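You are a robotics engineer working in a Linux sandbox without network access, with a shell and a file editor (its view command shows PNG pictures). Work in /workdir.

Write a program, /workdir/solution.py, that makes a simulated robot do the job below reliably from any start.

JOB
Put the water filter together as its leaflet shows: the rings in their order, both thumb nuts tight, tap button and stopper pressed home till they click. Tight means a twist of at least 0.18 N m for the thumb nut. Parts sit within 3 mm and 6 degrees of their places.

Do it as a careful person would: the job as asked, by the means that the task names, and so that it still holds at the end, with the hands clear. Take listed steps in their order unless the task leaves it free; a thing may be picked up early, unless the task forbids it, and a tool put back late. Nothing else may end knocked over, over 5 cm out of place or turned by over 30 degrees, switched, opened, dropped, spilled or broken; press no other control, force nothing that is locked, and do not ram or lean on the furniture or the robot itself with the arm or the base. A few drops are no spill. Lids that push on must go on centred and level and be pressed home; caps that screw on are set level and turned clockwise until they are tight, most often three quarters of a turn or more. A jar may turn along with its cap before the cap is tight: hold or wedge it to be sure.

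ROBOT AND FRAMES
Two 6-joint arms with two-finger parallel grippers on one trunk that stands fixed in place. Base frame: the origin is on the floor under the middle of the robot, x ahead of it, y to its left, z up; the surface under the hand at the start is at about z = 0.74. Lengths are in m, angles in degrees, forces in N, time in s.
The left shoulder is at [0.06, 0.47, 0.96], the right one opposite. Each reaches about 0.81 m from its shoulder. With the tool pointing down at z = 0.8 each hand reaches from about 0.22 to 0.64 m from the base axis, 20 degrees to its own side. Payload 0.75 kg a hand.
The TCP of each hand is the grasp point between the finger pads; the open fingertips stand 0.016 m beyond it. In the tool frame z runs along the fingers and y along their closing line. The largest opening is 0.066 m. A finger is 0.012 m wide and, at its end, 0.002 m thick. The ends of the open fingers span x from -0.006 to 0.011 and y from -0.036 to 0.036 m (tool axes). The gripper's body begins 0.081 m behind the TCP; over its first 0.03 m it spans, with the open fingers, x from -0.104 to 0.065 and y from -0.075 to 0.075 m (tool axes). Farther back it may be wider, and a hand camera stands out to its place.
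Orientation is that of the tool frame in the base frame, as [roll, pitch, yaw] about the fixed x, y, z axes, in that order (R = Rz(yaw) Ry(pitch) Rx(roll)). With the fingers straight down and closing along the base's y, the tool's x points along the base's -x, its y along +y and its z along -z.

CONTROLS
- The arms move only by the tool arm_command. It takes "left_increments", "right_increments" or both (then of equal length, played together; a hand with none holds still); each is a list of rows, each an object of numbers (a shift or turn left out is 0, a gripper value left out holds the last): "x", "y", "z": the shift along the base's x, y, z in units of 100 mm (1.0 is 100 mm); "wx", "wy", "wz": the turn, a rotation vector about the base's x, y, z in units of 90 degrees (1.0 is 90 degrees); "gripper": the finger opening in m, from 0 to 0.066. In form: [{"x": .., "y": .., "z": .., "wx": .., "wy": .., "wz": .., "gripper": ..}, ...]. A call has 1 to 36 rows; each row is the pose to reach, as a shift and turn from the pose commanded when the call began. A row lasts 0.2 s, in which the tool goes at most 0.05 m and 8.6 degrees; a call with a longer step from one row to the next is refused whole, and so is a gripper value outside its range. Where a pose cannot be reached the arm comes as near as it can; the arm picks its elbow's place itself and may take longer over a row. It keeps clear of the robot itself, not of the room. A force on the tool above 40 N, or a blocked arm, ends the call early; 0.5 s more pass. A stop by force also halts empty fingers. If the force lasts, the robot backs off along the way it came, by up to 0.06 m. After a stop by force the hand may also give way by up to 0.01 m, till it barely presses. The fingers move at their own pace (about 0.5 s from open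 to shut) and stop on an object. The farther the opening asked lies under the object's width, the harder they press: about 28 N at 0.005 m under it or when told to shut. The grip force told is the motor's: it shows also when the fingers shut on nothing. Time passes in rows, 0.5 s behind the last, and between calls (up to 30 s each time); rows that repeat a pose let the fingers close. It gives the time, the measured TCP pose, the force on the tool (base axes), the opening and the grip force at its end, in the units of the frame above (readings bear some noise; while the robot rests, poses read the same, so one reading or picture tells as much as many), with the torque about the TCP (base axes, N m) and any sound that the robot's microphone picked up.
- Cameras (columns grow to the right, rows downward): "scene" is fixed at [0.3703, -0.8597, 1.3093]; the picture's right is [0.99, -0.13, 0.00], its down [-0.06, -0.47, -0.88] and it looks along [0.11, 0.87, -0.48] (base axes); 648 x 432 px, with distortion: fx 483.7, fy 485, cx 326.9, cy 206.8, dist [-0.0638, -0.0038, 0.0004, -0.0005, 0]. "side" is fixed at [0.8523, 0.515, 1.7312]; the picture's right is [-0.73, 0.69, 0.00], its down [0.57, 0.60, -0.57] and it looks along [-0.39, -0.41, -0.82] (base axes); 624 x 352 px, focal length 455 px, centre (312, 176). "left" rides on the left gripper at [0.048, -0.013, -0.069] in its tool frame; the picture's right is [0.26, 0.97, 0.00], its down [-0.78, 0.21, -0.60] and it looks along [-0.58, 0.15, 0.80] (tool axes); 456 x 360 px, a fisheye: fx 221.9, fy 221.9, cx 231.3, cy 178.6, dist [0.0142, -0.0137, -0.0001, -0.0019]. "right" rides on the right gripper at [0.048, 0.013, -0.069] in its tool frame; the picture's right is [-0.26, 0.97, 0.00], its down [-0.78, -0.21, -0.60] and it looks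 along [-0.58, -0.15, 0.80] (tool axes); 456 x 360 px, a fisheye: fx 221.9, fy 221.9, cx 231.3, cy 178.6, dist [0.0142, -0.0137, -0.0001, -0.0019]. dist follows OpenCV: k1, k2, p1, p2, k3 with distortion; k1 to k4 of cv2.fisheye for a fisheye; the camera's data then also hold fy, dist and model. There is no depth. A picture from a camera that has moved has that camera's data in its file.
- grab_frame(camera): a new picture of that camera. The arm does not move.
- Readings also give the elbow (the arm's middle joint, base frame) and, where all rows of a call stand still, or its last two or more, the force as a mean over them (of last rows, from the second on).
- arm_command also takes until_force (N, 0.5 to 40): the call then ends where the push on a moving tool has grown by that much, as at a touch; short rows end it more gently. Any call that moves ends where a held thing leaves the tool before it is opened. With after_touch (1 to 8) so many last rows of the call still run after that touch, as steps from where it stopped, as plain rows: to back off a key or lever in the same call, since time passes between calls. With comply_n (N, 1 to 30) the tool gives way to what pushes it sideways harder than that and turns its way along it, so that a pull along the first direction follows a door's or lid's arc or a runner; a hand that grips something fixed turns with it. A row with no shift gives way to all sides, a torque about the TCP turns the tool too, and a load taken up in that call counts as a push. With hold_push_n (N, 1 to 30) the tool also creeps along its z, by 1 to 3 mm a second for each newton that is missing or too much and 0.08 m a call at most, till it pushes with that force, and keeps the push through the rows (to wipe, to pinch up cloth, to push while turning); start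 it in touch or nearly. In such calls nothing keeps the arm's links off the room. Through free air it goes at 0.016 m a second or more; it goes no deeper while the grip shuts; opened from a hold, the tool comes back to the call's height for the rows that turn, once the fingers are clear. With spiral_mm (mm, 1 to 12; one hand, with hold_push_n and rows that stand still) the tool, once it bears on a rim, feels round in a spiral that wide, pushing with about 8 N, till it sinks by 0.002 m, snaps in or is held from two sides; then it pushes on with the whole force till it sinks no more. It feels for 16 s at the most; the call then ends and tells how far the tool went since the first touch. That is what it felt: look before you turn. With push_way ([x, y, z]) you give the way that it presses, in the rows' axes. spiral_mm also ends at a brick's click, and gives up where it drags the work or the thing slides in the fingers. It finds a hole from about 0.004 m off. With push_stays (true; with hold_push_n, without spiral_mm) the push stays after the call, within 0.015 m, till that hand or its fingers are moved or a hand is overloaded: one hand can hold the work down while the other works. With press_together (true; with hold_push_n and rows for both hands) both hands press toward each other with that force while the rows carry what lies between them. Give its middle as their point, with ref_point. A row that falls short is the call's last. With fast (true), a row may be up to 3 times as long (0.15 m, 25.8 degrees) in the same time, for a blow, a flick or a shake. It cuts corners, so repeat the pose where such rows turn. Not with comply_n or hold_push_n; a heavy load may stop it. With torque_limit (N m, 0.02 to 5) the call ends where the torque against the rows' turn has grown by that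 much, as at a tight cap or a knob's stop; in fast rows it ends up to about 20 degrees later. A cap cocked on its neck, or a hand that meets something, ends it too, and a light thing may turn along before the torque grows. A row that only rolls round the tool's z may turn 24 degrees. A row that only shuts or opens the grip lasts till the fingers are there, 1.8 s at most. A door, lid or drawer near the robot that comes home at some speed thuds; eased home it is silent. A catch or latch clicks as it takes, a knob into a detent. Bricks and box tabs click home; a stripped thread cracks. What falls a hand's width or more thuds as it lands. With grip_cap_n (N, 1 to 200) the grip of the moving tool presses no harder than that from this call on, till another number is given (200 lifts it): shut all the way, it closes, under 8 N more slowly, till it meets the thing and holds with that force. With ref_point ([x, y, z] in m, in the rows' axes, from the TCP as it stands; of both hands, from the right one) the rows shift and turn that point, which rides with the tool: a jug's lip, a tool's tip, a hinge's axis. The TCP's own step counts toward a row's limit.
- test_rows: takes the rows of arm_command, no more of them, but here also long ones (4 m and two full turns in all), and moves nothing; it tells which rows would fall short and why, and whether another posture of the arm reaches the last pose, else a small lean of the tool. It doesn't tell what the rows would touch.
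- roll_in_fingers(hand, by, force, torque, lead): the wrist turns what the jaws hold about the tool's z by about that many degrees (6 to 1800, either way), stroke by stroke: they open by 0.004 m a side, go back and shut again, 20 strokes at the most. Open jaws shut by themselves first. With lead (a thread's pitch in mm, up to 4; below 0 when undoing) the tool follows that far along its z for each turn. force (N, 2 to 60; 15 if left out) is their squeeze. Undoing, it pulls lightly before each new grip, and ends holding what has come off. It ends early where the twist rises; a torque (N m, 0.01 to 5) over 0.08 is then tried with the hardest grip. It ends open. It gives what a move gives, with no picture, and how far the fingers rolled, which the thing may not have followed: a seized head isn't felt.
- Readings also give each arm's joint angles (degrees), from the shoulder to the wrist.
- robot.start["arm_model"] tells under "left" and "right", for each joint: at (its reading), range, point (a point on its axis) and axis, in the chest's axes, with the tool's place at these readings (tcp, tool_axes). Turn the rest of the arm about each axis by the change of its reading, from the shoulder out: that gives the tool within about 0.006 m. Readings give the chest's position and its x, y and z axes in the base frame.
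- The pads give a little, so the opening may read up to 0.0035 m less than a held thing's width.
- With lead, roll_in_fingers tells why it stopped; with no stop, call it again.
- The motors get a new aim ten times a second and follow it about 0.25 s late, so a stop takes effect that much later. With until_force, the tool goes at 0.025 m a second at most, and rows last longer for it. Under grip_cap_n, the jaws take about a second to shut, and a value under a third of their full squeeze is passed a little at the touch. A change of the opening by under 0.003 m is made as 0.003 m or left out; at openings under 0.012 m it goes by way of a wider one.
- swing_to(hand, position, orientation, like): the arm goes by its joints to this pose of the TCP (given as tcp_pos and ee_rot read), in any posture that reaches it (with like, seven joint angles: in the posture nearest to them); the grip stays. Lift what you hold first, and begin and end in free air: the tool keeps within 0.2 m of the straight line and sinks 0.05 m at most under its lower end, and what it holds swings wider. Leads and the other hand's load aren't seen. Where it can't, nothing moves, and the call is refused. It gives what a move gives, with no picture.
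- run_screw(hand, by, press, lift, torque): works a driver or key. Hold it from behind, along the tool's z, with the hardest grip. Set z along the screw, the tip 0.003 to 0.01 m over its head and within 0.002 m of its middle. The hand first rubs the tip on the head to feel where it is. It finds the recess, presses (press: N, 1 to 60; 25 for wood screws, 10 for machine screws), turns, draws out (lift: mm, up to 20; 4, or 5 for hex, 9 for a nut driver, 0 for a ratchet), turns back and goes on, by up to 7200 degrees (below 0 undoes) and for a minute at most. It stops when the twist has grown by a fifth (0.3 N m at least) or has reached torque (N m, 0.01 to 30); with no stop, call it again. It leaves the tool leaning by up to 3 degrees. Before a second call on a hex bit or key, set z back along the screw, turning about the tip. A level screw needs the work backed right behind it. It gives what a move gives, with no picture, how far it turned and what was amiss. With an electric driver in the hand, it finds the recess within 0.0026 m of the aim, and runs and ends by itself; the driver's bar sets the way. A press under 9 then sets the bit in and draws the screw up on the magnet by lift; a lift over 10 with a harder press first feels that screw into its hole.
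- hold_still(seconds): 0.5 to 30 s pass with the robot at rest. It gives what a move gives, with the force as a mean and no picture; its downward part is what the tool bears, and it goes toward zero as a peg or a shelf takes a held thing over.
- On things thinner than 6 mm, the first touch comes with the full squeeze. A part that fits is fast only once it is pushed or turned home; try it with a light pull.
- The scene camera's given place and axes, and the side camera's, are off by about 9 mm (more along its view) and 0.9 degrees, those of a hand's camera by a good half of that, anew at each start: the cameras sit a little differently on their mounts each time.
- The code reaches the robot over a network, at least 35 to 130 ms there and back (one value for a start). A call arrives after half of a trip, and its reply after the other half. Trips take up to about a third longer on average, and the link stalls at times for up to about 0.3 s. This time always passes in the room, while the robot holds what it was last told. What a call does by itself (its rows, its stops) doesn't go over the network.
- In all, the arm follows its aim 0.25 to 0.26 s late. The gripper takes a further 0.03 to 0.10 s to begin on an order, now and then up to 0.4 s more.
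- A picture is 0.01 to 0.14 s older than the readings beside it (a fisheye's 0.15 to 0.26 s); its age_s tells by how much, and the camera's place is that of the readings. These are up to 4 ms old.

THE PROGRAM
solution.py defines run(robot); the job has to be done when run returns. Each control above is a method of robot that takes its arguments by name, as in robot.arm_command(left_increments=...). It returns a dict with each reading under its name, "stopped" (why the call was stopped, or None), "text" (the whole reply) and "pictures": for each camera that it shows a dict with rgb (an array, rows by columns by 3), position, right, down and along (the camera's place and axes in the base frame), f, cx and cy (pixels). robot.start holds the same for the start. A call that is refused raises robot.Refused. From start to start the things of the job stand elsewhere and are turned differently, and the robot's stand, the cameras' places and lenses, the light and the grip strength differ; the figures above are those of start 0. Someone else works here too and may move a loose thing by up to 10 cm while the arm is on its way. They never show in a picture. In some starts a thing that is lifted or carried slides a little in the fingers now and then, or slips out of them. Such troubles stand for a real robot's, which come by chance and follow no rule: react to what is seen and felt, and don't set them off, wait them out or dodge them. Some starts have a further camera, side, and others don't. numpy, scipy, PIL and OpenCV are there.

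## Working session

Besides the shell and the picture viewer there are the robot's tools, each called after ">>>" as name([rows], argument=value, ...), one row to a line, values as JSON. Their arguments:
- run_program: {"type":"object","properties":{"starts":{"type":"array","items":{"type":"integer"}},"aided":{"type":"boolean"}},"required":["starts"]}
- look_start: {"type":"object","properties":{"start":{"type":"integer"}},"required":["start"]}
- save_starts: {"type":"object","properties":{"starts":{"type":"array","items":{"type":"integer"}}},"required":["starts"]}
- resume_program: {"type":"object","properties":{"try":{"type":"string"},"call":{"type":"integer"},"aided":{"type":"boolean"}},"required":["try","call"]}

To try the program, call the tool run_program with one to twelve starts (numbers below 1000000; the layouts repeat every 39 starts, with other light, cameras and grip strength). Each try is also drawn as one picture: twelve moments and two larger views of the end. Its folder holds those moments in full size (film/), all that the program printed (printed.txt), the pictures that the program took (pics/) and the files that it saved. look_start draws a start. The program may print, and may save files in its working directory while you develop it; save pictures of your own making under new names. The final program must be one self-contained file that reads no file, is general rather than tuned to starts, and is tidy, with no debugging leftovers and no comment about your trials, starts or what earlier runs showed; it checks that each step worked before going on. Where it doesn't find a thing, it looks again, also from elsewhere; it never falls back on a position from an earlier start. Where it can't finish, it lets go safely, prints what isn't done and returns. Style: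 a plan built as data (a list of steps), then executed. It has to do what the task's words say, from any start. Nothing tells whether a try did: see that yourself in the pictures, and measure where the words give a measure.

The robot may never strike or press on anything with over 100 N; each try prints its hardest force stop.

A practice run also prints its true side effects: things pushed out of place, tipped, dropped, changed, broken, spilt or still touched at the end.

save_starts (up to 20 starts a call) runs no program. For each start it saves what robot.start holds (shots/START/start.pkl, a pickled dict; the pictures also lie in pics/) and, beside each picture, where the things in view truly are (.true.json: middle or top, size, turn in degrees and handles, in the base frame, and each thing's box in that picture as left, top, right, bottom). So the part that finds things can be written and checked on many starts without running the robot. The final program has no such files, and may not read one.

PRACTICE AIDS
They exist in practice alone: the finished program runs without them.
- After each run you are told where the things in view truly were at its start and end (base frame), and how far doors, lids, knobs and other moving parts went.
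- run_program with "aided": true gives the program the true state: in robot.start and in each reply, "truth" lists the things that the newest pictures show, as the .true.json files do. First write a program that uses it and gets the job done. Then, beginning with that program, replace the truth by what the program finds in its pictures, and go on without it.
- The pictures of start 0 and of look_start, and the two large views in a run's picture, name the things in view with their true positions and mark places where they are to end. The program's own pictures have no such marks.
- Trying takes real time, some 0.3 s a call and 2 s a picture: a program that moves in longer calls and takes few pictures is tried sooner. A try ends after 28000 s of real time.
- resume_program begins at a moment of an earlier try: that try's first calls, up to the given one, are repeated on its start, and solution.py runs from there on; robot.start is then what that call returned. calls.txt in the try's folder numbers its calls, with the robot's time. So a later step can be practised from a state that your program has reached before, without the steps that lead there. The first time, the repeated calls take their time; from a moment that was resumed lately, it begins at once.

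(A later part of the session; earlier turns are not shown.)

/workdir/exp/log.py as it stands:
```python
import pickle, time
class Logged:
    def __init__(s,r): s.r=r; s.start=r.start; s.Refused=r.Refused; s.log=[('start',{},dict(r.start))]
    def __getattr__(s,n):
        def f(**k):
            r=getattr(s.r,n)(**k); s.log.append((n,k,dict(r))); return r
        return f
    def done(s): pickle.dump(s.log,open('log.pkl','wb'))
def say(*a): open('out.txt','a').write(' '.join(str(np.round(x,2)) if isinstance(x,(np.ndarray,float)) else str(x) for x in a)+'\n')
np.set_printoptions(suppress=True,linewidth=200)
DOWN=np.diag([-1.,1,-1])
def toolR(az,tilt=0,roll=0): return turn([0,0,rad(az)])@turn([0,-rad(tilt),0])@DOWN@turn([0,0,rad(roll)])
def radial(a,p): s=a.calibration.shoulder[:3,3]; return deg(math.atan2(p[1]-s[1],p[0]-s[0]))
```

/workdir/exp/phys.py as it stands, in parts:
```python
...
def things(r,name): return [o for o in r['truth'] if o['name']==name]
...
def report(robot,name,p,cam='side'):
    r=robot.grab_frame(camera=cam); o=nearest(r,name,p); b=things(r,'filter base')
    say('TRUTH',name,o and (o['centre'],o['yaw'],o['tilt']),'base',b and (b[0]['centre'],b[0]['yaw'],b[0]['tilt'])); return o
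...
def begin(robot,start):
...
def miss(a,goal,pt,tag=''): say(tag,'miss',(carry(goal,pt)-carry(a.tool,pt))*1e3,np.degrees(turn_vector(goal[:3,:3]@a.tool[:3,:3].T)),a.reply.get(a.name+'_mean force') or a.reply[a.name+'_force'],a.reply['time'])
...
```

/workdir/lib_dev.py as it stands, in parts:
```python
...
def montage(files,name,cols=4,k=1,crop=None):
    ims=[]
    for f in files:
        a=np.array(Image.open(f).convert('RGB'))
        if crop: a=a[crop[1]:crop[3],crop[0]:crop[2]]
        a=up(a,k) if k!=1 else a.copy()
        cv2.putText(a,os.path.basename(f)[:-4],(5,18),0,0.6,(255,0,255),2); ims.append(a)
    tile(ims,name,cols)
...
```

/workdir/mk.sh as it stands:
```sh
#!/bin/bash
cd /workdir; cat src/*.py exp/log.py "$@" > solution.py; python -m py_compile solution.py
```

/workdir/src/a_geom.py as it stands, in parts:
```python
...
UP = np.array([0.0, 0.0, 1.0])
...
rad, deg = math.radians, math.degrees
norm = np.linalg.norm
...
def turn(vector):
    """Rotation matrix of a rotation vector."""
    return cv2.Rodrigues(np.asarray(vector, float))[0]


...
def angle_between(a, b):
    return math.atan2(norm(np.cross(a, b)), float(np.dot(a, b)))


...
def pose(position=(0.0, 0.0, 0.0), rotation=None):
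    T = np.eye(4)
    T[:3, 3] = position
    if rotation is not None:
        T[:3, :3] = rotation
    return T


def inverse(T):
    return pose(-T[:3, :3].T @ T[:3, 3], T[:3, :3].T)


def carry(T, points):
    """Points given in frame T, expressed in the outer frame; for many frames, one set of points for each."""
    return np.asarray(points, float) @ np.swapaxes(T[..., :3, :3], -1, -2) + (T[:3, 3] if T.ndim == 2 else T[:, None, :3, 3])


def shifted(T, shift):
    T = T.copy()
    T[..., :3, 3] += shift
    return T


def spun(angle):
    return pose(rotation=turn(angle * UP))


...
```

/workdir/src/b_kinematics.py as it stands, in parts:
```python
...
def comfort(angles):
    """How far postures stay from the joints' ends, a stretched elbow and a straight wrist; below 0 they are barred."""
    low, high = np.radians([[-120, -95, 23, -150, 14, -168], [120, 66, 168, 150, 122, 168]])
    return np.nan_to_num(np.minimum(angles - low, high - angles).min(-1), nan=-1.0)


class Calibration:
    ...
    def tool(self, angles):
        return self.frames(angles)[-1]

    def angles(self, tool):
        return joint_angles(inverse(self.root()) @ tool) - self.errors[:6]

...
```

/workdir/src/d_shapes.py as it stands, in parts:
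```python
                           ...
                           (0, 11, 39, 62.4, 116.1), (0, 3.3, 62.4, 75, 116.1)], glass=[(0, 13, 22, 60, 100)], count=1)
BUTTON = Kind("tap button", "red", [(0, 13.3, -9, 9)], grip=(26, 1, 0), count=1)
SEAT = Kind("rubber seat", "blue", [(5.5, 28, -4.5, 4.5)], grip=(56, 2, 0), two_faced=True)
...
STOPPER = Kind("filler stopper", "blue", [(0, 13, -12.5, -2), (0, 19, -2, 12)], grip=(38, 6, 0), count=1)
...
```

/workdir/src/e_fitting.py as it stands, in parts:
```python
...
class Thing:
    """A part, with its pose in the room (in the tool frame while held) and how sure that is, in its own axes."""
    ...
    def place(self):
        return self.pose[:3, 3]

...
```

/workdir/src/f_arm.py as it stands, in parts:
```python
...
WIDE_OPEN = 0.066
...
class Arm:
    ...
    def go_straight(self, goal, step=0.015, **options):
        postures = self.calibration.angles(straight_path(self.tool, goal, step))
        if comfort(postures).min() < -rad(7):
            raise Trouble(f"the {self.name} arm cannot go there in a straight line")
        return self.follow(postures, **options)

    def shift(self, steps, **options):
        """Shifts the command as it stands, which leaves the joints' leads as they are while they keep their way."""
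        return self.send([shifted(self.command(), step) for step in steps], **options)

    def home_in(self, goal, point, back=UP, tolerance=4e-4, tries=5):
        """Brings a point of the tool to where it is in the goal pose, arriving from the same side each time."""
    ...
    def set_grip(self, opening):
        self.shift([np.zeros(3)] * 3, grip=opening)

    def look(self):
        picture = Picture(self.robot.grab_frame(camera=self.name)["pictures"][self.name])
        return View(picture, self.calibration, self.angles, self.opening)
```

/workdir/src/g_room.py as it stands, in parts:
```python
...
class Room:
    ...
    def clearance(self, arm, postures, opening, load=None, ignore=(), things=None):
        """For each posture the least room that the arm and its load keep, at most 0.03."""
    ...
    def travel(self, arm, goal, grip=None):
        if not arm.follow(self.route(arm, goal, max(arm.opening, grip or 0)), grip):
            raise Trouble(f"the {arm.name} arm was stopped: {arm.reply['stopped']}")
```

```bash
cd /workdir && cat > src/h_grasps.py <<'E'
# ---------------------------------------------------------------- choosing grasps

PINCH = np.array([0.003, 0.0, 0.011])
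FINGERS_DOWN = np.diag([-1.0, 1.0, -1.0])
FLIP = pose(rotation=np.diag([1.0, -1.0, -1.0]))
SPINS = np.array([spun(angle) for angle in np.radians(np.arange(0, 360, 12))])


def grasp_pose(kind, lean, rise=0.0, side=0):
    """The tool in a part's frame, closing across its axis and leaning from it by so many degrees."""
    R = turn([0, -rad(lean), 0]) @ FINGERS_DOWN
    height = kind.grip_height + rise if abs(lean) < 90 else max(kind.grip_height - 2 * abs(kind.grip_height), kind.bottom + 0.009) - rise
    if kind is STOPPER or 60 < abs(lean) < 120:
        height = kind.grip_height + rise * math.cos(rad(lean))
    return pose([0, side * kind.grip_radius, height] - R @ PINCH, R)


def grasps_of(kind):
    """All the ways to hold a kind of part, and what each costs."""
    choices = [(lean, rise, side) for lean in range(-174, 180, 6) for rise in (0, 0.002, 0.004)
               for side in ((-1, 1) if kind.grip_radius else (0,))]
    return (np.array([grasp_pose(kind, *choice) for choice in choices]),
            np.array([abs(math.sin(rad(lean))) ** 2 + 150 * rise + 0.3 * (lean < 0) for lean, rise, _ in choices]))


def gap_for(kind, spare=0.016):
    return min(kind.width + spare, WIDE_OPEN)


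def way_back(tools):
    """The steepest way out from between open fingers."""
    across = tools[..., :3, 1]
    way = UP - across * across[..., 2:]
    return way / norm(way, axis=-1, keepdims=True)


def rate_tools(room, arm, tools, opening, heights, things=None, ways=None):
    """A cost for each pose of the tool, infinite if it or the way back from it is out of reach or blocked."""
    cost = np.where(tools[:, 2, 2] < -0.15, 0.0, np.inf)
    ways = way_back(tools) if ways is None else np.broadcast_to(ways, (len(tools), 3))
    least = np.full(len(tools), 0.01)
    for height in heights:
        index = np.flatnonzero(np.isfinite(cost))
        postures = arm.calibration.angles(shifted(tools[index], height * ways[index]))
        least[index] = np.minimum(least[index], room.clearance(arm, postures, opening, things=things))
        strain = np.exp(-comfort(postures).clip(0) / rad(8)) * 3 + 0.15 * np.nan_to_num(postures[:, 3] ** 2 + postures[:, 5] ** 2)
        cost[index] = np.where(least[index] > 0.001, np.maximum(cost[index], strain), np.inf)
    return cost + 3 * np.exp(-least / 0.002)


def rate_grasps(room, arm, part, grasps, opening, heights, things=None, ways=None):
    """For each grasp the best pose of the tool round the part's axis, and its cost."""
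    tools = (part @ SPINS)[None] @ grasps[:, None]
    cost = rate_tools(room, arm, tools.reshape(-1, 4, 4), opening, heights, things, ways).reshape(tools.shape[:2])
    best = np.arange(len(grasps)), cost.argmin(1)
    return tools[best], cost[best]


E
cat >> exp/phys.py <<'E'
def find(room,kind,p): return min([t for t in room.things if t.kind is kind],key=lambda t:norm(t.place[:2]-p))
def plan(room,t,target,entry,arms=None):
    G,c0=grasps_of(t.kind); best=None; t0=time.time()
    for a in arms or room.arms:
        T1,c1=rate_grasps(room,a,t.pose,G,gap_for(t.kind),(0,0.02,0.05)); ok=np.isfinite(c1)
        if not ok.any(): continue
        T2,c2=rate_grasps(room,a,target,G[ok],gap_for(t.kind,0.008),(0,entry/2,entry+0.016),[x for x in room.things if x is not t]+[Thing(t.kind,target)],UP)
        c=c0[ok]+c1[ok]+c2; i=c.argmin()
        if best is None or c[i]<best[0]: best=(c[i],a,T1[ok][i],T2[i],G[ok][i])
    say('plan',t.kind.name,best[0],best[1].name,'lean',deg(angle_between(best[4][:3,2],-UP)),np.degrees(best[1].calibration.angles(best[2])),np.degrees(best[1].calibration.angles(best[3])),time.time()-t0)
    return best[1:]
def park(room,a): room.travel(a,a.calibration.angles(pose([0.27,a.calibration.shoulder[1,3]*1.1,1.08],toolR(0,0))),0.066)
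def take(robot,room,a,t,T1,G):
    back=way_back(T1); room.travel(a,a.calibration.angles(shifted(T1,0.05*back)),gap_for(t.kind))
    a.home_in(shifted(T1,0.012*back),PINCH,back,0.001,2); a.go_straight(T1,0.004); miss(a,T1,PINCH,'pick')
    a.set_grip(0); say('opening',a.opening*1e3); p=t.place.copy(); t.holder=a.calibration; t.pose=inverse(G); a.held=t
    a.go_straight(shifted(T1,0.05*UP)); o=report(robot,t.kind.name,p[:2],a.name)
    if o and norm(np.array(o['centre'])[:2]-p[:2])<0.02: say('in hand',carry(inverse(a.tool),o['centre'])*1e3,t.place*1e3)
def let_go(a,spare=0.010):
    t=a.held; t.pose=a.tool@t.pose; t.holder=None; a.held=None; a.set_grip(gap_for(t.kind,spare))
E
cat > exp/e13.py <<'E'
def run(robot):
    robot,arms,room,B=begin(robot,0)
    try:
        a=arms['left']; park(room,arms['right'])
        t=Thing(BUTTON,pose([0.343,0.308,0.761])); room.things.append(t)
        target=B@pose([0.1161,0,0.075+0.009-0.008])
        a,T1,T2,G=plan(room,t,target,0.012,[a])
        for az,tl,d in ((0,20,0.06),(60,0,0.05),(-50,35,0.05)):
            R=toolR(radial(a,t.place)+az,tl); room.travel(a,a.calibration.angles(pose(t.place+d*UP-R@[-0.01,0,0.0],R)),0.066); a.look()
        take(robot,room,a,t,T1,G)
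        H=shifted(T2,0.011*UP); room.travel(a,a.calibration.angles(shifted(H,0.04*UP))); a.look(); a.home_in(H,PINCH); miss(a,H,PINCH,'hover'); a.look()
        say('CALLS',len(robot.log))
        for i in range(9):
            a.go_straight(shifted(H,-0.002*(i+1)*UP),0.002) if i<0 else a.shift([-0.002*UP]*3); miss(a,H,PINCH,f'down {2*i+2}'); report(robot,'tap button',target[:2,3],'left')
    finally: robot.done()
E
./mk.sh exp/phys.py exp/e13.py
```

```text
(no output)
```

>>> run_program(starts=[0], aided=true)

```text
start 0: the program ran to its end; ended at 63 s after 41 calls; force stops 0; side effects: wf tap is still touched; picture: runs/020_start0/film.png
truly, at the start (base frame, m): filter base middle [0.417, 0.096, 0.861], turned -93.0 degrees; rubber seat middle [0.262, 0.379, 0.756], turned 15.0 degrees; mineral ring middle [0.235, 0.287, 0.759], turned 17.0 degrees; upper tank middle [0.547, 0.428, 0.804], turned -121.0 degrees; carbon ring middle [0.443, 0.241, 0.761], turned -71.0 degrees; ceramic candle middle [0.234, 0.073, 0.783], turned 157.0 degrees; rubber seat middle [0.271, -0.223, 0.756], turned -120.0 degrees; mineral ring middle [0.453, -0.323, 0.761], turned -106.0 degrees; carbon ring middle [0.224, -0.136, 0.761], turned 73.0 degrees; sand ring middle [0.356, 0.396, 0.761], turned 104.0 degrees; sand ring middle [0.366, -0.04, 0.761], turned -144.0 degrees; ceramic candle middle [0.301, -0.109, 0.783], turned -176.0 degrees; tank lid middle [0.443, -0.186, 0.769], turned -93.0 degrees; thumb nut middle [0.403, 0.515, 0.76], turned -81.0 degrees; thumb nut middle [0.284, -0.334, 0.76], turned -125.0 degrees; filler stopper middle [0.435, -0.058, 0.764], turned -111.0 degrees
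truly, at the end (base frame, m): filter base middle [0.417, 0.096, 0.861], turned -93.0 degrees; rubber seat middle [0.262, 0.379, 0.756], turned 15.0 degrees; mineral ring middle [0.235, 0.287, 0.759], turned 17.0 degrees; upper tank middle [0.547, 0.428, 0.804], turned -121.0 degrees; carbon ring middle [0.443, 0.241, 0.761], turned -71.0 degrees; ceramic candle middle [0.234, 0.073, 0.783], turned 157.0 degrees; rubber seat middle [0.271, -0.223, 0.756], turned -120.0 degrees; mineral ring middle [0.453, -0.323, 0.761], turned -106.0 degrees; carbon ring middle [0.224, -0.136, 0.761], turned 73.0 degrees; sand ring middle [0.356, 0.396, 0.761], turned 104.0 degrees; sand ring middle [0.366, -0.04, 0.761], turned -144.0 degrees; ceramic candle middle [0.301, -0.109, 0.783], turned -176.0 degrees; tank lid middle [0.443, -0.186, 0.769], turned -93.0 degrees; thumb nut middle [0.403, 0.515, 0.76], turned -81.0 degrees; thumb nut middle [0.284, -0.334, 0.76], turned -125.0 degrees; filler stopper middle [0.435, -0.058, 0.764], turned -111.0 degrees
```

```bash
cd /workdir && R=$(ls -d runs/* | tail -1); cat $R/out.txt; python - $R <<'E'
from dev import *
fs=sorted(glob.glob(sys.argv[1]+'/pics/*_left.png'))[1:]
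montage(fs[:6]+fs[-2:],'a',cols=4)
E
```

```text
plan tap button 1.48 left lean 6.0 [-32.56  18.75 128.68   9.23  29.18 -63.  ] [-56.69  26.4   96.28   5.08  53.35 -54.94] 1.05
pick miss [ 2.05 -1.23  0.72] [-0.28 -0.55 -0.01] [-3.79, 3.85, 4.27] 27.8
opening 26.4
TRUTH tap button None base ([0.417, 0.096, 0.861], -93.0, 0)
hover miss [ 0.66 -0.82  1.01] [-0.42 -0.17 -0.57] [2.63, -2.06, 2.5] 50.0
CALLS 24
down 2 miss [ 0.53 -0.28  1.53] [-0.21  0.01 -0.45] [1.36, -0.88, 3.84] 51.4
TRUTH tap button None base ([0.417, 0.096, 0.861], -93.0, 0)
down 4 miss [ 0.55 -0.21  3.62] [-0.31 -0.08 -0.46] [0.88, 0.13, 3.51] 52.9
TRUTH tap button None base ([0.417, 0.096, 0.861], -93.0, 0)
down 6 miss [0.56 0.1  5.02] [-0.22 -0.09 -0.44] [1.6, -1.2, 4.13] 54.2
TRUTH tap button None base ([0.417, 0.096, 0.861], -93.0, 0)
down 8 miss [0.46 0.49 7.32] [-0.21 -0.09 -0.44] [1.67, -1.03, 3.81] 55.6
TRUTH tap button None base ([0.417, 0.096, 0.861], -93.0, 0)
down 10 miss [ 0.54  0.28 10.22] [-0.2   0.01 -0.44] [1.28, -1.16, 3.95] 56.9
TRUTH tap button None base ([0.417, 0.096, 0.861], -93.0, 0)
down 12 miss [ 0.75  0.25 12.01] [-0.31 -0.08 -0.45] [0.79, -0.45, 3.77] 58.3
TRUTH tap button None base ([0.417, 0.096, 0.861], -93.0, 0)
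down 14 miss [ 0.96 -0.24 14.01] [-0.21 -0.09 -0.43] [1.67, -1.03, 3.53] 59.7
TRUTH tap button None base ([0.417, 0.096, 0.861], -93.0, 0)
down 16 miss [ 0.94 -0.24 15.31] [-0.2   0.   -0.33] [1.49, -1.39, 4.22] 61.0
TRUTH tap button None base ([0.417, 0.096, 0.861], -93.0, 0)
down 18 miss [ 0.63  0.31 15.52] [ 0.01  0.09 -0.51] [0.63, 0.22, 6.93] 62.4
TRUTH tap button None base ([0.417, 0.096, 0.861], -93.0, 0)
```

View /workdir/v/a.png

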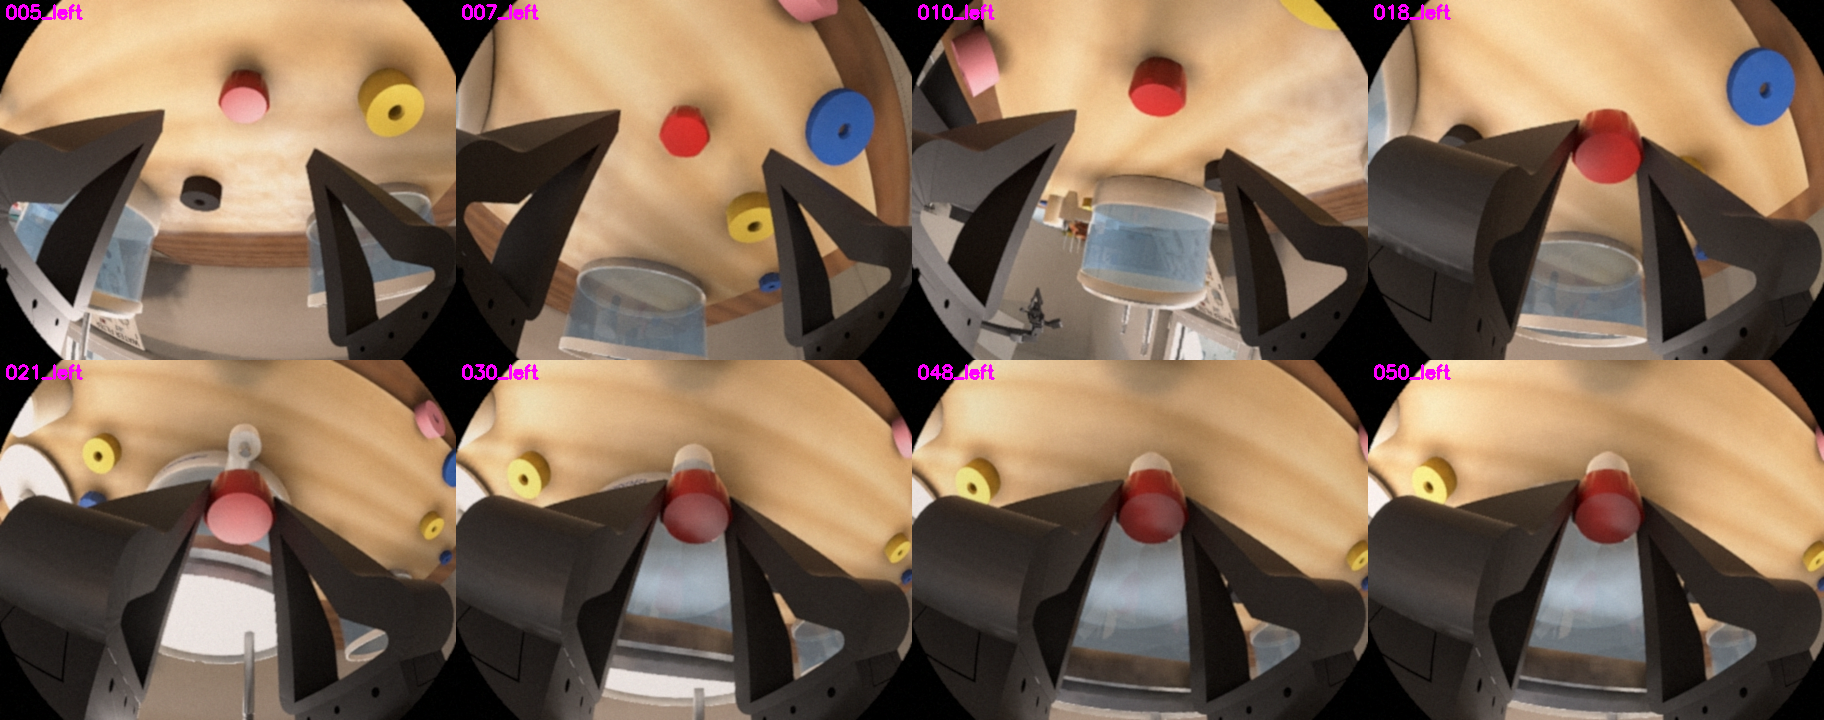

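```bash
cd /workdir; ls; wc -l src/*.py exp/*.py
```

```text
__pycache__
an1.py
cal1.py
cal2.out
cal2.pkl
cal2.py
cal3.py
cal4.py
cal5.py
cals.json
col1.py
dev.py
dev_fit.py
exp
fing.pkl
fing1.py
fing2.py
fing3.pkl
fing3.py
fing4.py
fing5.py
fing6.py
fr1.py
fr2.py
lib_dev.py
mk.sh
pics
runs
shots
shp1.pkl
shp1.py
shp2.py
shp3.py
solution.py
src
start0
stiff1.py
stiff2.py
stiff3.py
v
  101 src/a_geom.py
   90 src/b_kinematics.py
  134 src/c_camera.py
   90 src/d_shapes.py
  183 src/e_fitting.py
  131 src/f_arm.py
  117 src/g_room.py
   58 src/h_grasps.py
   51 exp/base.py
   37 exp/e1.py
   14 exp/e10.py
   18 exp/e11.py
   17 exp/e12.py
   15 exp/e13.py
   24 exp/e2.py
   19 exp/e3.py
   21 exp/e4.py
   18 exp/e5.py
   17 exp/e6.py
   20 exp/e7.py
   20 exp/e8.py
   18 exp/e9.py
   11 exp/kin.py
   13 exp/log.py
   50 exp/phys.py
 1287 total
```

```bash
cd /workdir; cat src/a_geom.py src/b_kinematics.py src/c_camera.py
```

```text
import math
from dataclasses import dataclass, field

import cv2
import numpy as np
from scipy.linalg import block_diag
from scipy.spatial import ConvexHull, cKDTree
from scipy.spatial.transform import Rotation

# ---------------------------------------------------------------- geometry

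UP = np.array([0.0, 0.0, 1.0])
HANDS = ("left", "right")
rad, deg = math.radians, math.degrees
norm = np.linalg.norm


def unit(v):
    return np.asarray(v, float) / max(norm(v), 1e-12)


def turn(vector):
    """Rotation matrix of a rotation vector."""
    return cv2.Rodrigues(np.asarray(vector, float))[0]


def turn_vector(matrix):
    return Rotation.from_matrix(matrix).as_rotvec()


def turn_onto(a, b):
    """The smallest rotation that takes direction a to direction b."""
    axis = np.cross(a, b)
    if norm(axis) < 1e-9:
        axis = np.cross(a, [1.0, 0.0, 0.0] if abs(a[0]) < 0.9 else [0.0, 1.0, 0.0])
    return turn(unit(axis) * angle_between(a, b))


def angle_between(a, b):
    return math.atan2(norm(np.cross(a, b)), float(np.dot(a, b)))


def skew(v):
    return np.array([[0.0, -v[2], v[1]], [v[2], 0.0, -v[0]], [-v[1], v[0], 0.0]])


def pose(position=(0.0, 0.0, 0.0), rotation=None):
    T = np.eye(4)
    T[:3, 3] = position
    if rotation is not None:
        T[:3, :3] = rotation
    return T


def inverse(T):
    return pose(-T[:3, :3].T @ T[:3, 3], T[:3, :3].T)


def carry(T, points):
    """Points given in frame T, expressed in the outer frame; for many frames, one set of points for each."""
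    return np.asarray(points, float) @ np.swapaxes(T[..., :3, :3], -1, -2) + (T[:3, 3] if T.ndim == 2 else T[:, None, :3, 3])


def shifted(T, shift):
    T = T.copy()
    T[..., :3, 3] += shift
    return T


def spun(angle):
    return pose(rotation=turn(angle * UP))


def nudged(T, step):
    """T moved by a small shift and turn, both given in its own axes."""
    return T @ pose(step[:3], turn(step[3:]))


def difference(A, B):
    """The step, in the axes of A, that takes A to B."""
    D = inverse(A) @ B
    return np.r_[D[:3, 3], turn_vector(D[:3, :3])]


def adjoint(T):
    """Maps a step in the axes of T to the same motion as a step in the outer frame."""
    A = np.zeros((6, 6))
    A[:3, :3] = A[3:, 3:] = T[:3, :3]
    A[:3, 3:] = skew(T[:3, 3]) @ T[:3, :3]
    return A


def turned_about(T, point, vector):
    R = turn(vector)
    return pose(point + R @ (T[:3, 3] - point), R @ T[:3, :3])


def tilt_of(T):
    return deg(angle_between(T[:3, 2], UP))


# ---------------------------------------------------------------- arm kinematics

UPPER_ARM = np.array([0.0596, 0.0, 0.3])
FOREARM, WRIST_TO_TCP = 0.3, 0.1997
LINKS = np.array([[0, 0, 0], [0, 0, 0], UPPER_ARM, [0, 0, 0], [0, 0, FOREARM], [0, 0, 0]], float)
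JOINT_AXES = (2, 1, 1, 2, 1, 2)


def joint_frames(angles):
    """The frames after each joint and that of the tool, from the shoulder; for one posture or many."""
    angles = np.asarray(angles, float)
    frames, T = [], np.eye(4)
    for joint, axis in enumerate(JOINT_AXES):
        a, b = (axis + 1) % 3, (axis + 2) % 3
        step = np.tile(pose(LINKS[joint]), angles.shape[:-1] + (1, 1))
        step[..., a, a] = step[..., b, b] = np.cos(angles[..., joint])
        step[..., b, a] = np.sin(angles[..., joint])
        step[..., a, b] = -step[..., b, a]
        T = T @ step
        frames.append(T)
    return frames + [T @ pose(WRIST_TO_TCP * UP)]


def jacobian(angles):
    """Shift and turn of the tool, in the shoulder's axes, for each joint's turn."""
    *frames, tool = joint_frames(angles)
    axes = np.array([T[:3, axis] for T, axis in zip(frames, JOINT_AXES)])
    origins = np.array([T[:3, 3] for T in frames])
    return np.hstack([np.cross(axes, tool[:3, 3] - origins), axes]).T


def joint_angles(T):
    """The posture (elbow up, wrist bent forward) for tool poses from the shoulder; NaN beyond reach."""
    wrist = T[..., :3, 3] - WRIST_TO_TCP * T[..., :3, 2]
    upper, crank = norm(UPPER_ARM), math.atan2(UPPER_ARM[0], UPPER_ARM[2])
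    bend = ((wrist ** 2).sum(-1) - upper ** 2 - FOREARM ** 2) / (2 * upper * FOREARM)
    bend = np.arccos(np.where(abs(bend) < 1, bend, np.nan))
    lean = (np.arctan2(np.hypot(wrist[..., 0], wrist[..., 1]), wrist[..., 2])
            - np.arctan2(FOREARM * np.sin(bend), upper + FOREARM * np.cos(bend)))
    arm = [np.arctan2(wrist[..., 1], wrist[..., 0]), lean - crank, bend + crank]
    forearm = joint_frames(np.stack(arm + [np.zeros_like(bend)] * 3, -1))[2]
    M = np.swapaxes(forearm[..., :3, :3], -1, -2) @ T[..., :3, :3]
    return np.stack(arm + [np.arctan2(M[..., 1, 2], M[..., 0, 2]), np.arccos(np.clip(M[..., 2, 2], -1, 1)),
                           np.arctan2(M[..., 2, 1], -M[..., 2, 0])], -1)


def comfort(angles):
    """How far postures stay from the joints' ends, a stretched elbow and a straight wrist; below 0 they are barred."""
    low, high = np.radians([[-120, -95, 23, -150, 14, -168], [120, 66, 168, 150, 122, 168]])
    return np.nan_to_num(np.minimum(angles - low, high - angles).min(-1), nan=-1.0)


class Calibration:
    """How an arm truly stands for its readings: joint offsets, then shoulder and camera mount errors."""

    def __init__(self, shoulder, mount):
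        self.shoulder, self.read_mount = pose(shoulder), mount
        self.errors, self.expected = np.zeros(18), np.zeros(18)
        self.spread = np.repeat([0.015, 0.05, 0.003, 0.007, 4e-4, 0.002], 3)

    def root(self):
        return nudged(self.shoulder, self.errors[6:12])

    def mount(self):
        return nudged(self.read_mount, self.errors[12:])

    def frames(self, angles):
        root = self.root()
        return [root @ T for T in joint_frames(angles + self.errors[:6])]

    def tool(self, angles):
        return self.frames(angles)[-1]

    def angles(self, tool):
        return joint_angles(inverse(self.root()) @ tool) - self.errors[:6]

    def read_tool(self, angles):
        return self.shoulder @ joint_frames(angles)[-1]

    def read_angles(self, tool):
        return joint_angles(inverse(self.shoulder) @ tool)

    def camera_slopes(self, angles):
        """Derivative of the camera's pose, as a step in its own axes, by the errors."""
        true = angles + self.errors[:6]
        tool, mount = joint_frames(true)[-1], self.mount()
        joints = adjoint(inverse(mount)) @ np.kron(np.eye(2), tool[:3, :3].T) @ jacobian(true)
        return np.hstack([joints, adjoint(inverse(tool @ mount)), np.eye(6)])


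# ---------------------------------------------------------------- cameras

# A finger in the tool frame, y counted outward from its pad: three outline edges, and two convex blocks.
FINGER_EDGES = 1e-3 * np.array([[[8.3, 2.9, 13.5], [13.8, 15.0, -14.6]],
                                [[5.3, 0.1, 15.9], [-0.1, 0.0, 15.6]],
                                [[-2.7, 0.2, 13.3], [-23.2, 6.1, -42.2]]])
FINGER_BLOCKS = [1e-3 * np.array(corners) for corners in (
    [[7.4, 0, 16], [-1.9, 0, 15.6], [7.8, 1.9, 16], [-1.9, 1.9, 15.6], [-28.2, 7.6, -57], [-28.2, 27, -42],
     [19.7, 27, -42], [21.5, 8, -57], [-28.2, 8, -80], [-28.2, 27, -80], [21, 27, -80], [21, 8, -80]],
    [[x, y, z] for y in (6, 27) for x, z in ((15, -38), (25, -45), (29, -52), (28, -60), (21, -68), (10, -60))])]
FINGER_PLANES = [np.unique(ConvexHull(corners).equations.round(6), axis=0) for corners in FINGER_BLOCKS]

COLOURS = {
    "blue": lambda r, g, b: ((b - r) / b - 0.05) / 0.2,
    "red": lambda r, g, b: ((r - np.maximum(g, b)) / r - 0.45) / 0.15,
    "pink": lambda r, g, b: np.minimum(((r - g) / r - 0.05) / 0.1, ((b - g) / r + 0.12) / 0.08),
    "yellow": lambda r, g, b: ((g - b - 1.2 * (r - g).clip(0)) / g - 0.15) / 0.15,
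    "black": lambda r, g, b: np.minimum((150 - r) / 40, (0.35 - abs(r - b) / r) / 0.1),
}


class Picture:
    """One picture with its lens. Points are in the camera's own frame."""

    def __init__(self, data):
        self.rgb = np.asarray(data["rgb"], np.uint8)
        self.height, self.width = self.rgb.shape[:2]
        self.focal = np.array([data["f"], data.get("fy", data["f"])], float)
        self.centre = np.array([data["cx"], data["cy"]], float)
        self.fisheye = data.get("model") == "fisheye"
        self.dist = np.asarray(data.get("dist", np.zeros(5)), float)
        axes = np.column_stack([data["right"], data["down"], data["along"]])
        self.read_pose = pose(data["position"], Rotation.from_matrix(axes).as_matrix())
        self.smooth = cv2.GaussianBlur(self.rgb.astype(np.float32), (0, 0), 0.7)
        self.likenesses = {}

    def project(self, P):
        P = np.asarray(P, float)
        k = self.dist
        if self.fisheye:
            r = np.hypot(P[..., 0], P[..., 1]) + 1e-12
            a = np.minimum(np.arctan2(r, P[..., 2]), 1.35)
            s = a * a
            xy = P[..., :2] * (a * (1 + s * (k[0] + s * (k[1] + s * (k[2] + s * k[3])))) / r)[..., None]
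        else:
            x, y = np.moveaxis(np.clip(P[..., :2] / np.maximum(P[..., 2:], 1e-6), -1.1, 1.1), -1, 0)
            s = x * x + y * y
            gain = 1 + s * (k[0] + s * (k[1] + s * k[4]))
            xy = np.stack([x * gain + 2 * k[2] * x * y + k[3] * (s + 2 * x * x),
                           y * gain + k[2] * (s + 2 * y * y) + 2 * k[3] * x * y], -1)
        return xy * self.focal + self.centre

    def rays(self, pixels):
        pixels = np.asarray(pixels, float).reshape(-1, 1, 2)
        K = np.array([[self.focal[0], 0, self.centre[0]], [0, self.focal[1], self.centre[1]], [0, 0, 1]])
        undistort = cv2.fisheye.undistortPoints if self.fisheye else cv2.undistortPoints
        xy = undistort(pixels, K, self.dist).reshape(-1, 2)
        rays = np.column_stack([xy, np.ones(len(xy))])
        return rays / norm(rays, axis=1, keepdims=True)

    def slopes(self, P):
        """Derivative of the pixel by the point, as an array [point, pixel axis, space axis]."""
        steps = 1e-5 * np.eye(3)[:, None]
        return np.moveaxis(self.project(P + steps) - self.project(P), 0, -1) / 1e-5

    def contains(self, pixels, margin=3):
        inside = np.all((pixels > margin) & (pixels < [self.width - margin, self.height - margin]), axis=-1)
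        return inside & ((not self.fisheye) | (norm(pixels - self.centre, axis=-1) < 1.06 * self.focal[0] - margin))

    def sample(self, pixels, image=None):
        image = self.smooth if image is None else image
        return cv2.remap(image, pixels.astype(np.float32), None, cv2.INTER_LINEAR, borderMode=cv2.BORDER_REPLICATE)

    def likeness(self, colour):
        """For each pixel, from 0 to 1, how much it looks like a part of this colour."""
        if colour not in self.likenesses:
            self.likenesses[colour] = COLOURS[colour](*np.moveaxis(self.smooth + 8, -1, 0)).clip(0, 1).astype(np.float32)
        return self.likenesses[colour]


def behind_fingers(eye, points, opening, margin=0.001):
    """Which points (tool frame) a finger hides from the eye."""
    hidden = np.zeros(len(points), bool)
    for side in (1, -1):
        start, end = (p * [1, side, 1] - [0, opening / 2, 0] for p in (eye, points))
        for planes in FINGER_PLANES:
            outside = planes[:, :3] @ start + planes[:, 3] - margin
            rate = (end - start) @ planes[:, :3].T + 1e-12
            crossing = -outside / rate
            enter = np.where(rate < 0, crossing, 0).max(1)
            hidden |= enter < np.where(rate > 0, crossing, 1).min(1).clip(max=1)
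    return hidden


def finger_outline(picture, mount, opening):
    """Points along the fingers' outline in the tool frame, and the outward normals of their pixels."""
    points, normals = [], []
    for side in (1, -1):
        for (start, end), count, sense in zip(FINGER_EDGES, (14, 7, 21), (1, -1, -1)):
            line = (np.linspace(start, end, count) + [0, opening / 2, 0]) * [1, side, 1]
            tangent = np.gradient(picture.project(carry(inverse(mount), line)), axis=0)
            points.append(line)
            normals.append(tangent[:, ::-1] * [1, -1] * side * sense / norm(tangent, axis=1, keepdims=True))
    return np.vstack(points), np.vstack(normals)


def mount_from_fingers(pictures, mount, opening):
    """The camera's true pose in the tool frame, from the dark outline of the fingers in its pictures."""
    picture, given = pictures[0], mount
    shade = np.mean([np.log(each.smooth[..., 0] + 15) for each in pictures], axis=0)
    points, normals = finger_outline(picture, mount, opening)
    across = normals * picture.focal / norm(points - mount[:3, 3], axis=1, keepdims=True)
    for step, count in ((0.002, 9), (0.001, 5), (0.0005, 4)):
        shifts = step * (np.indices((2 * count + 1,) * 3).reshape(3, -1).T - count)
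        pixels = picture.project((points - mount[:3, 3] - shifts[:, None]) @ mount[:3, :3])
        rise = picture.sample(pixels + step * across, shade) - picture.sample(pixels - step * across, shade)
        near_tips = rise.clip(0, 0.7).reshape(len(shifts), 2, 6, 7)[:, :, :4].mean(3)
        mount = shifted(mount, shifts[np.log(near_tips + 0.03).sum((1, 2)).argmax()])
    shade = np.mean([each.smooth[..., 0] for each in pictures], axis=0)
    along = np.arange(-2.5, 2.6, 0.25)
    stiffness = np.diag([0.0] * 3 + [0.007 ** -2] * 3)
    for _ in range(5):
        P = carry(inverse(mount), points)
        rise = np.diff(picture.sample(picture.project(P)[:, None] + normals[:, None] * along[:, None], shade)).clip(0)
        peak = (rise - 0.6 * rise.max(1, keepdims=True)).clip(0) + 1e-9
        offset = peak @ (along[1:] - 0.125) / peak.sum(1)
        weight = (rise.max(1) / 3).clip(0, 1) / (1 + (offset / 0.7) ** 2)
        push = np.einsum("ni,nij->nj", normals, picture.slopes(P))
        J = -np.hstack([push, np.cross(P, push)])
        mount = nudged(mount, np.linalg.solve((J.T * weight) @ J + stiffness,
                                              J.T @ (weight * offset) + stiffness @ difference(mount, given)))
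    return mount
```

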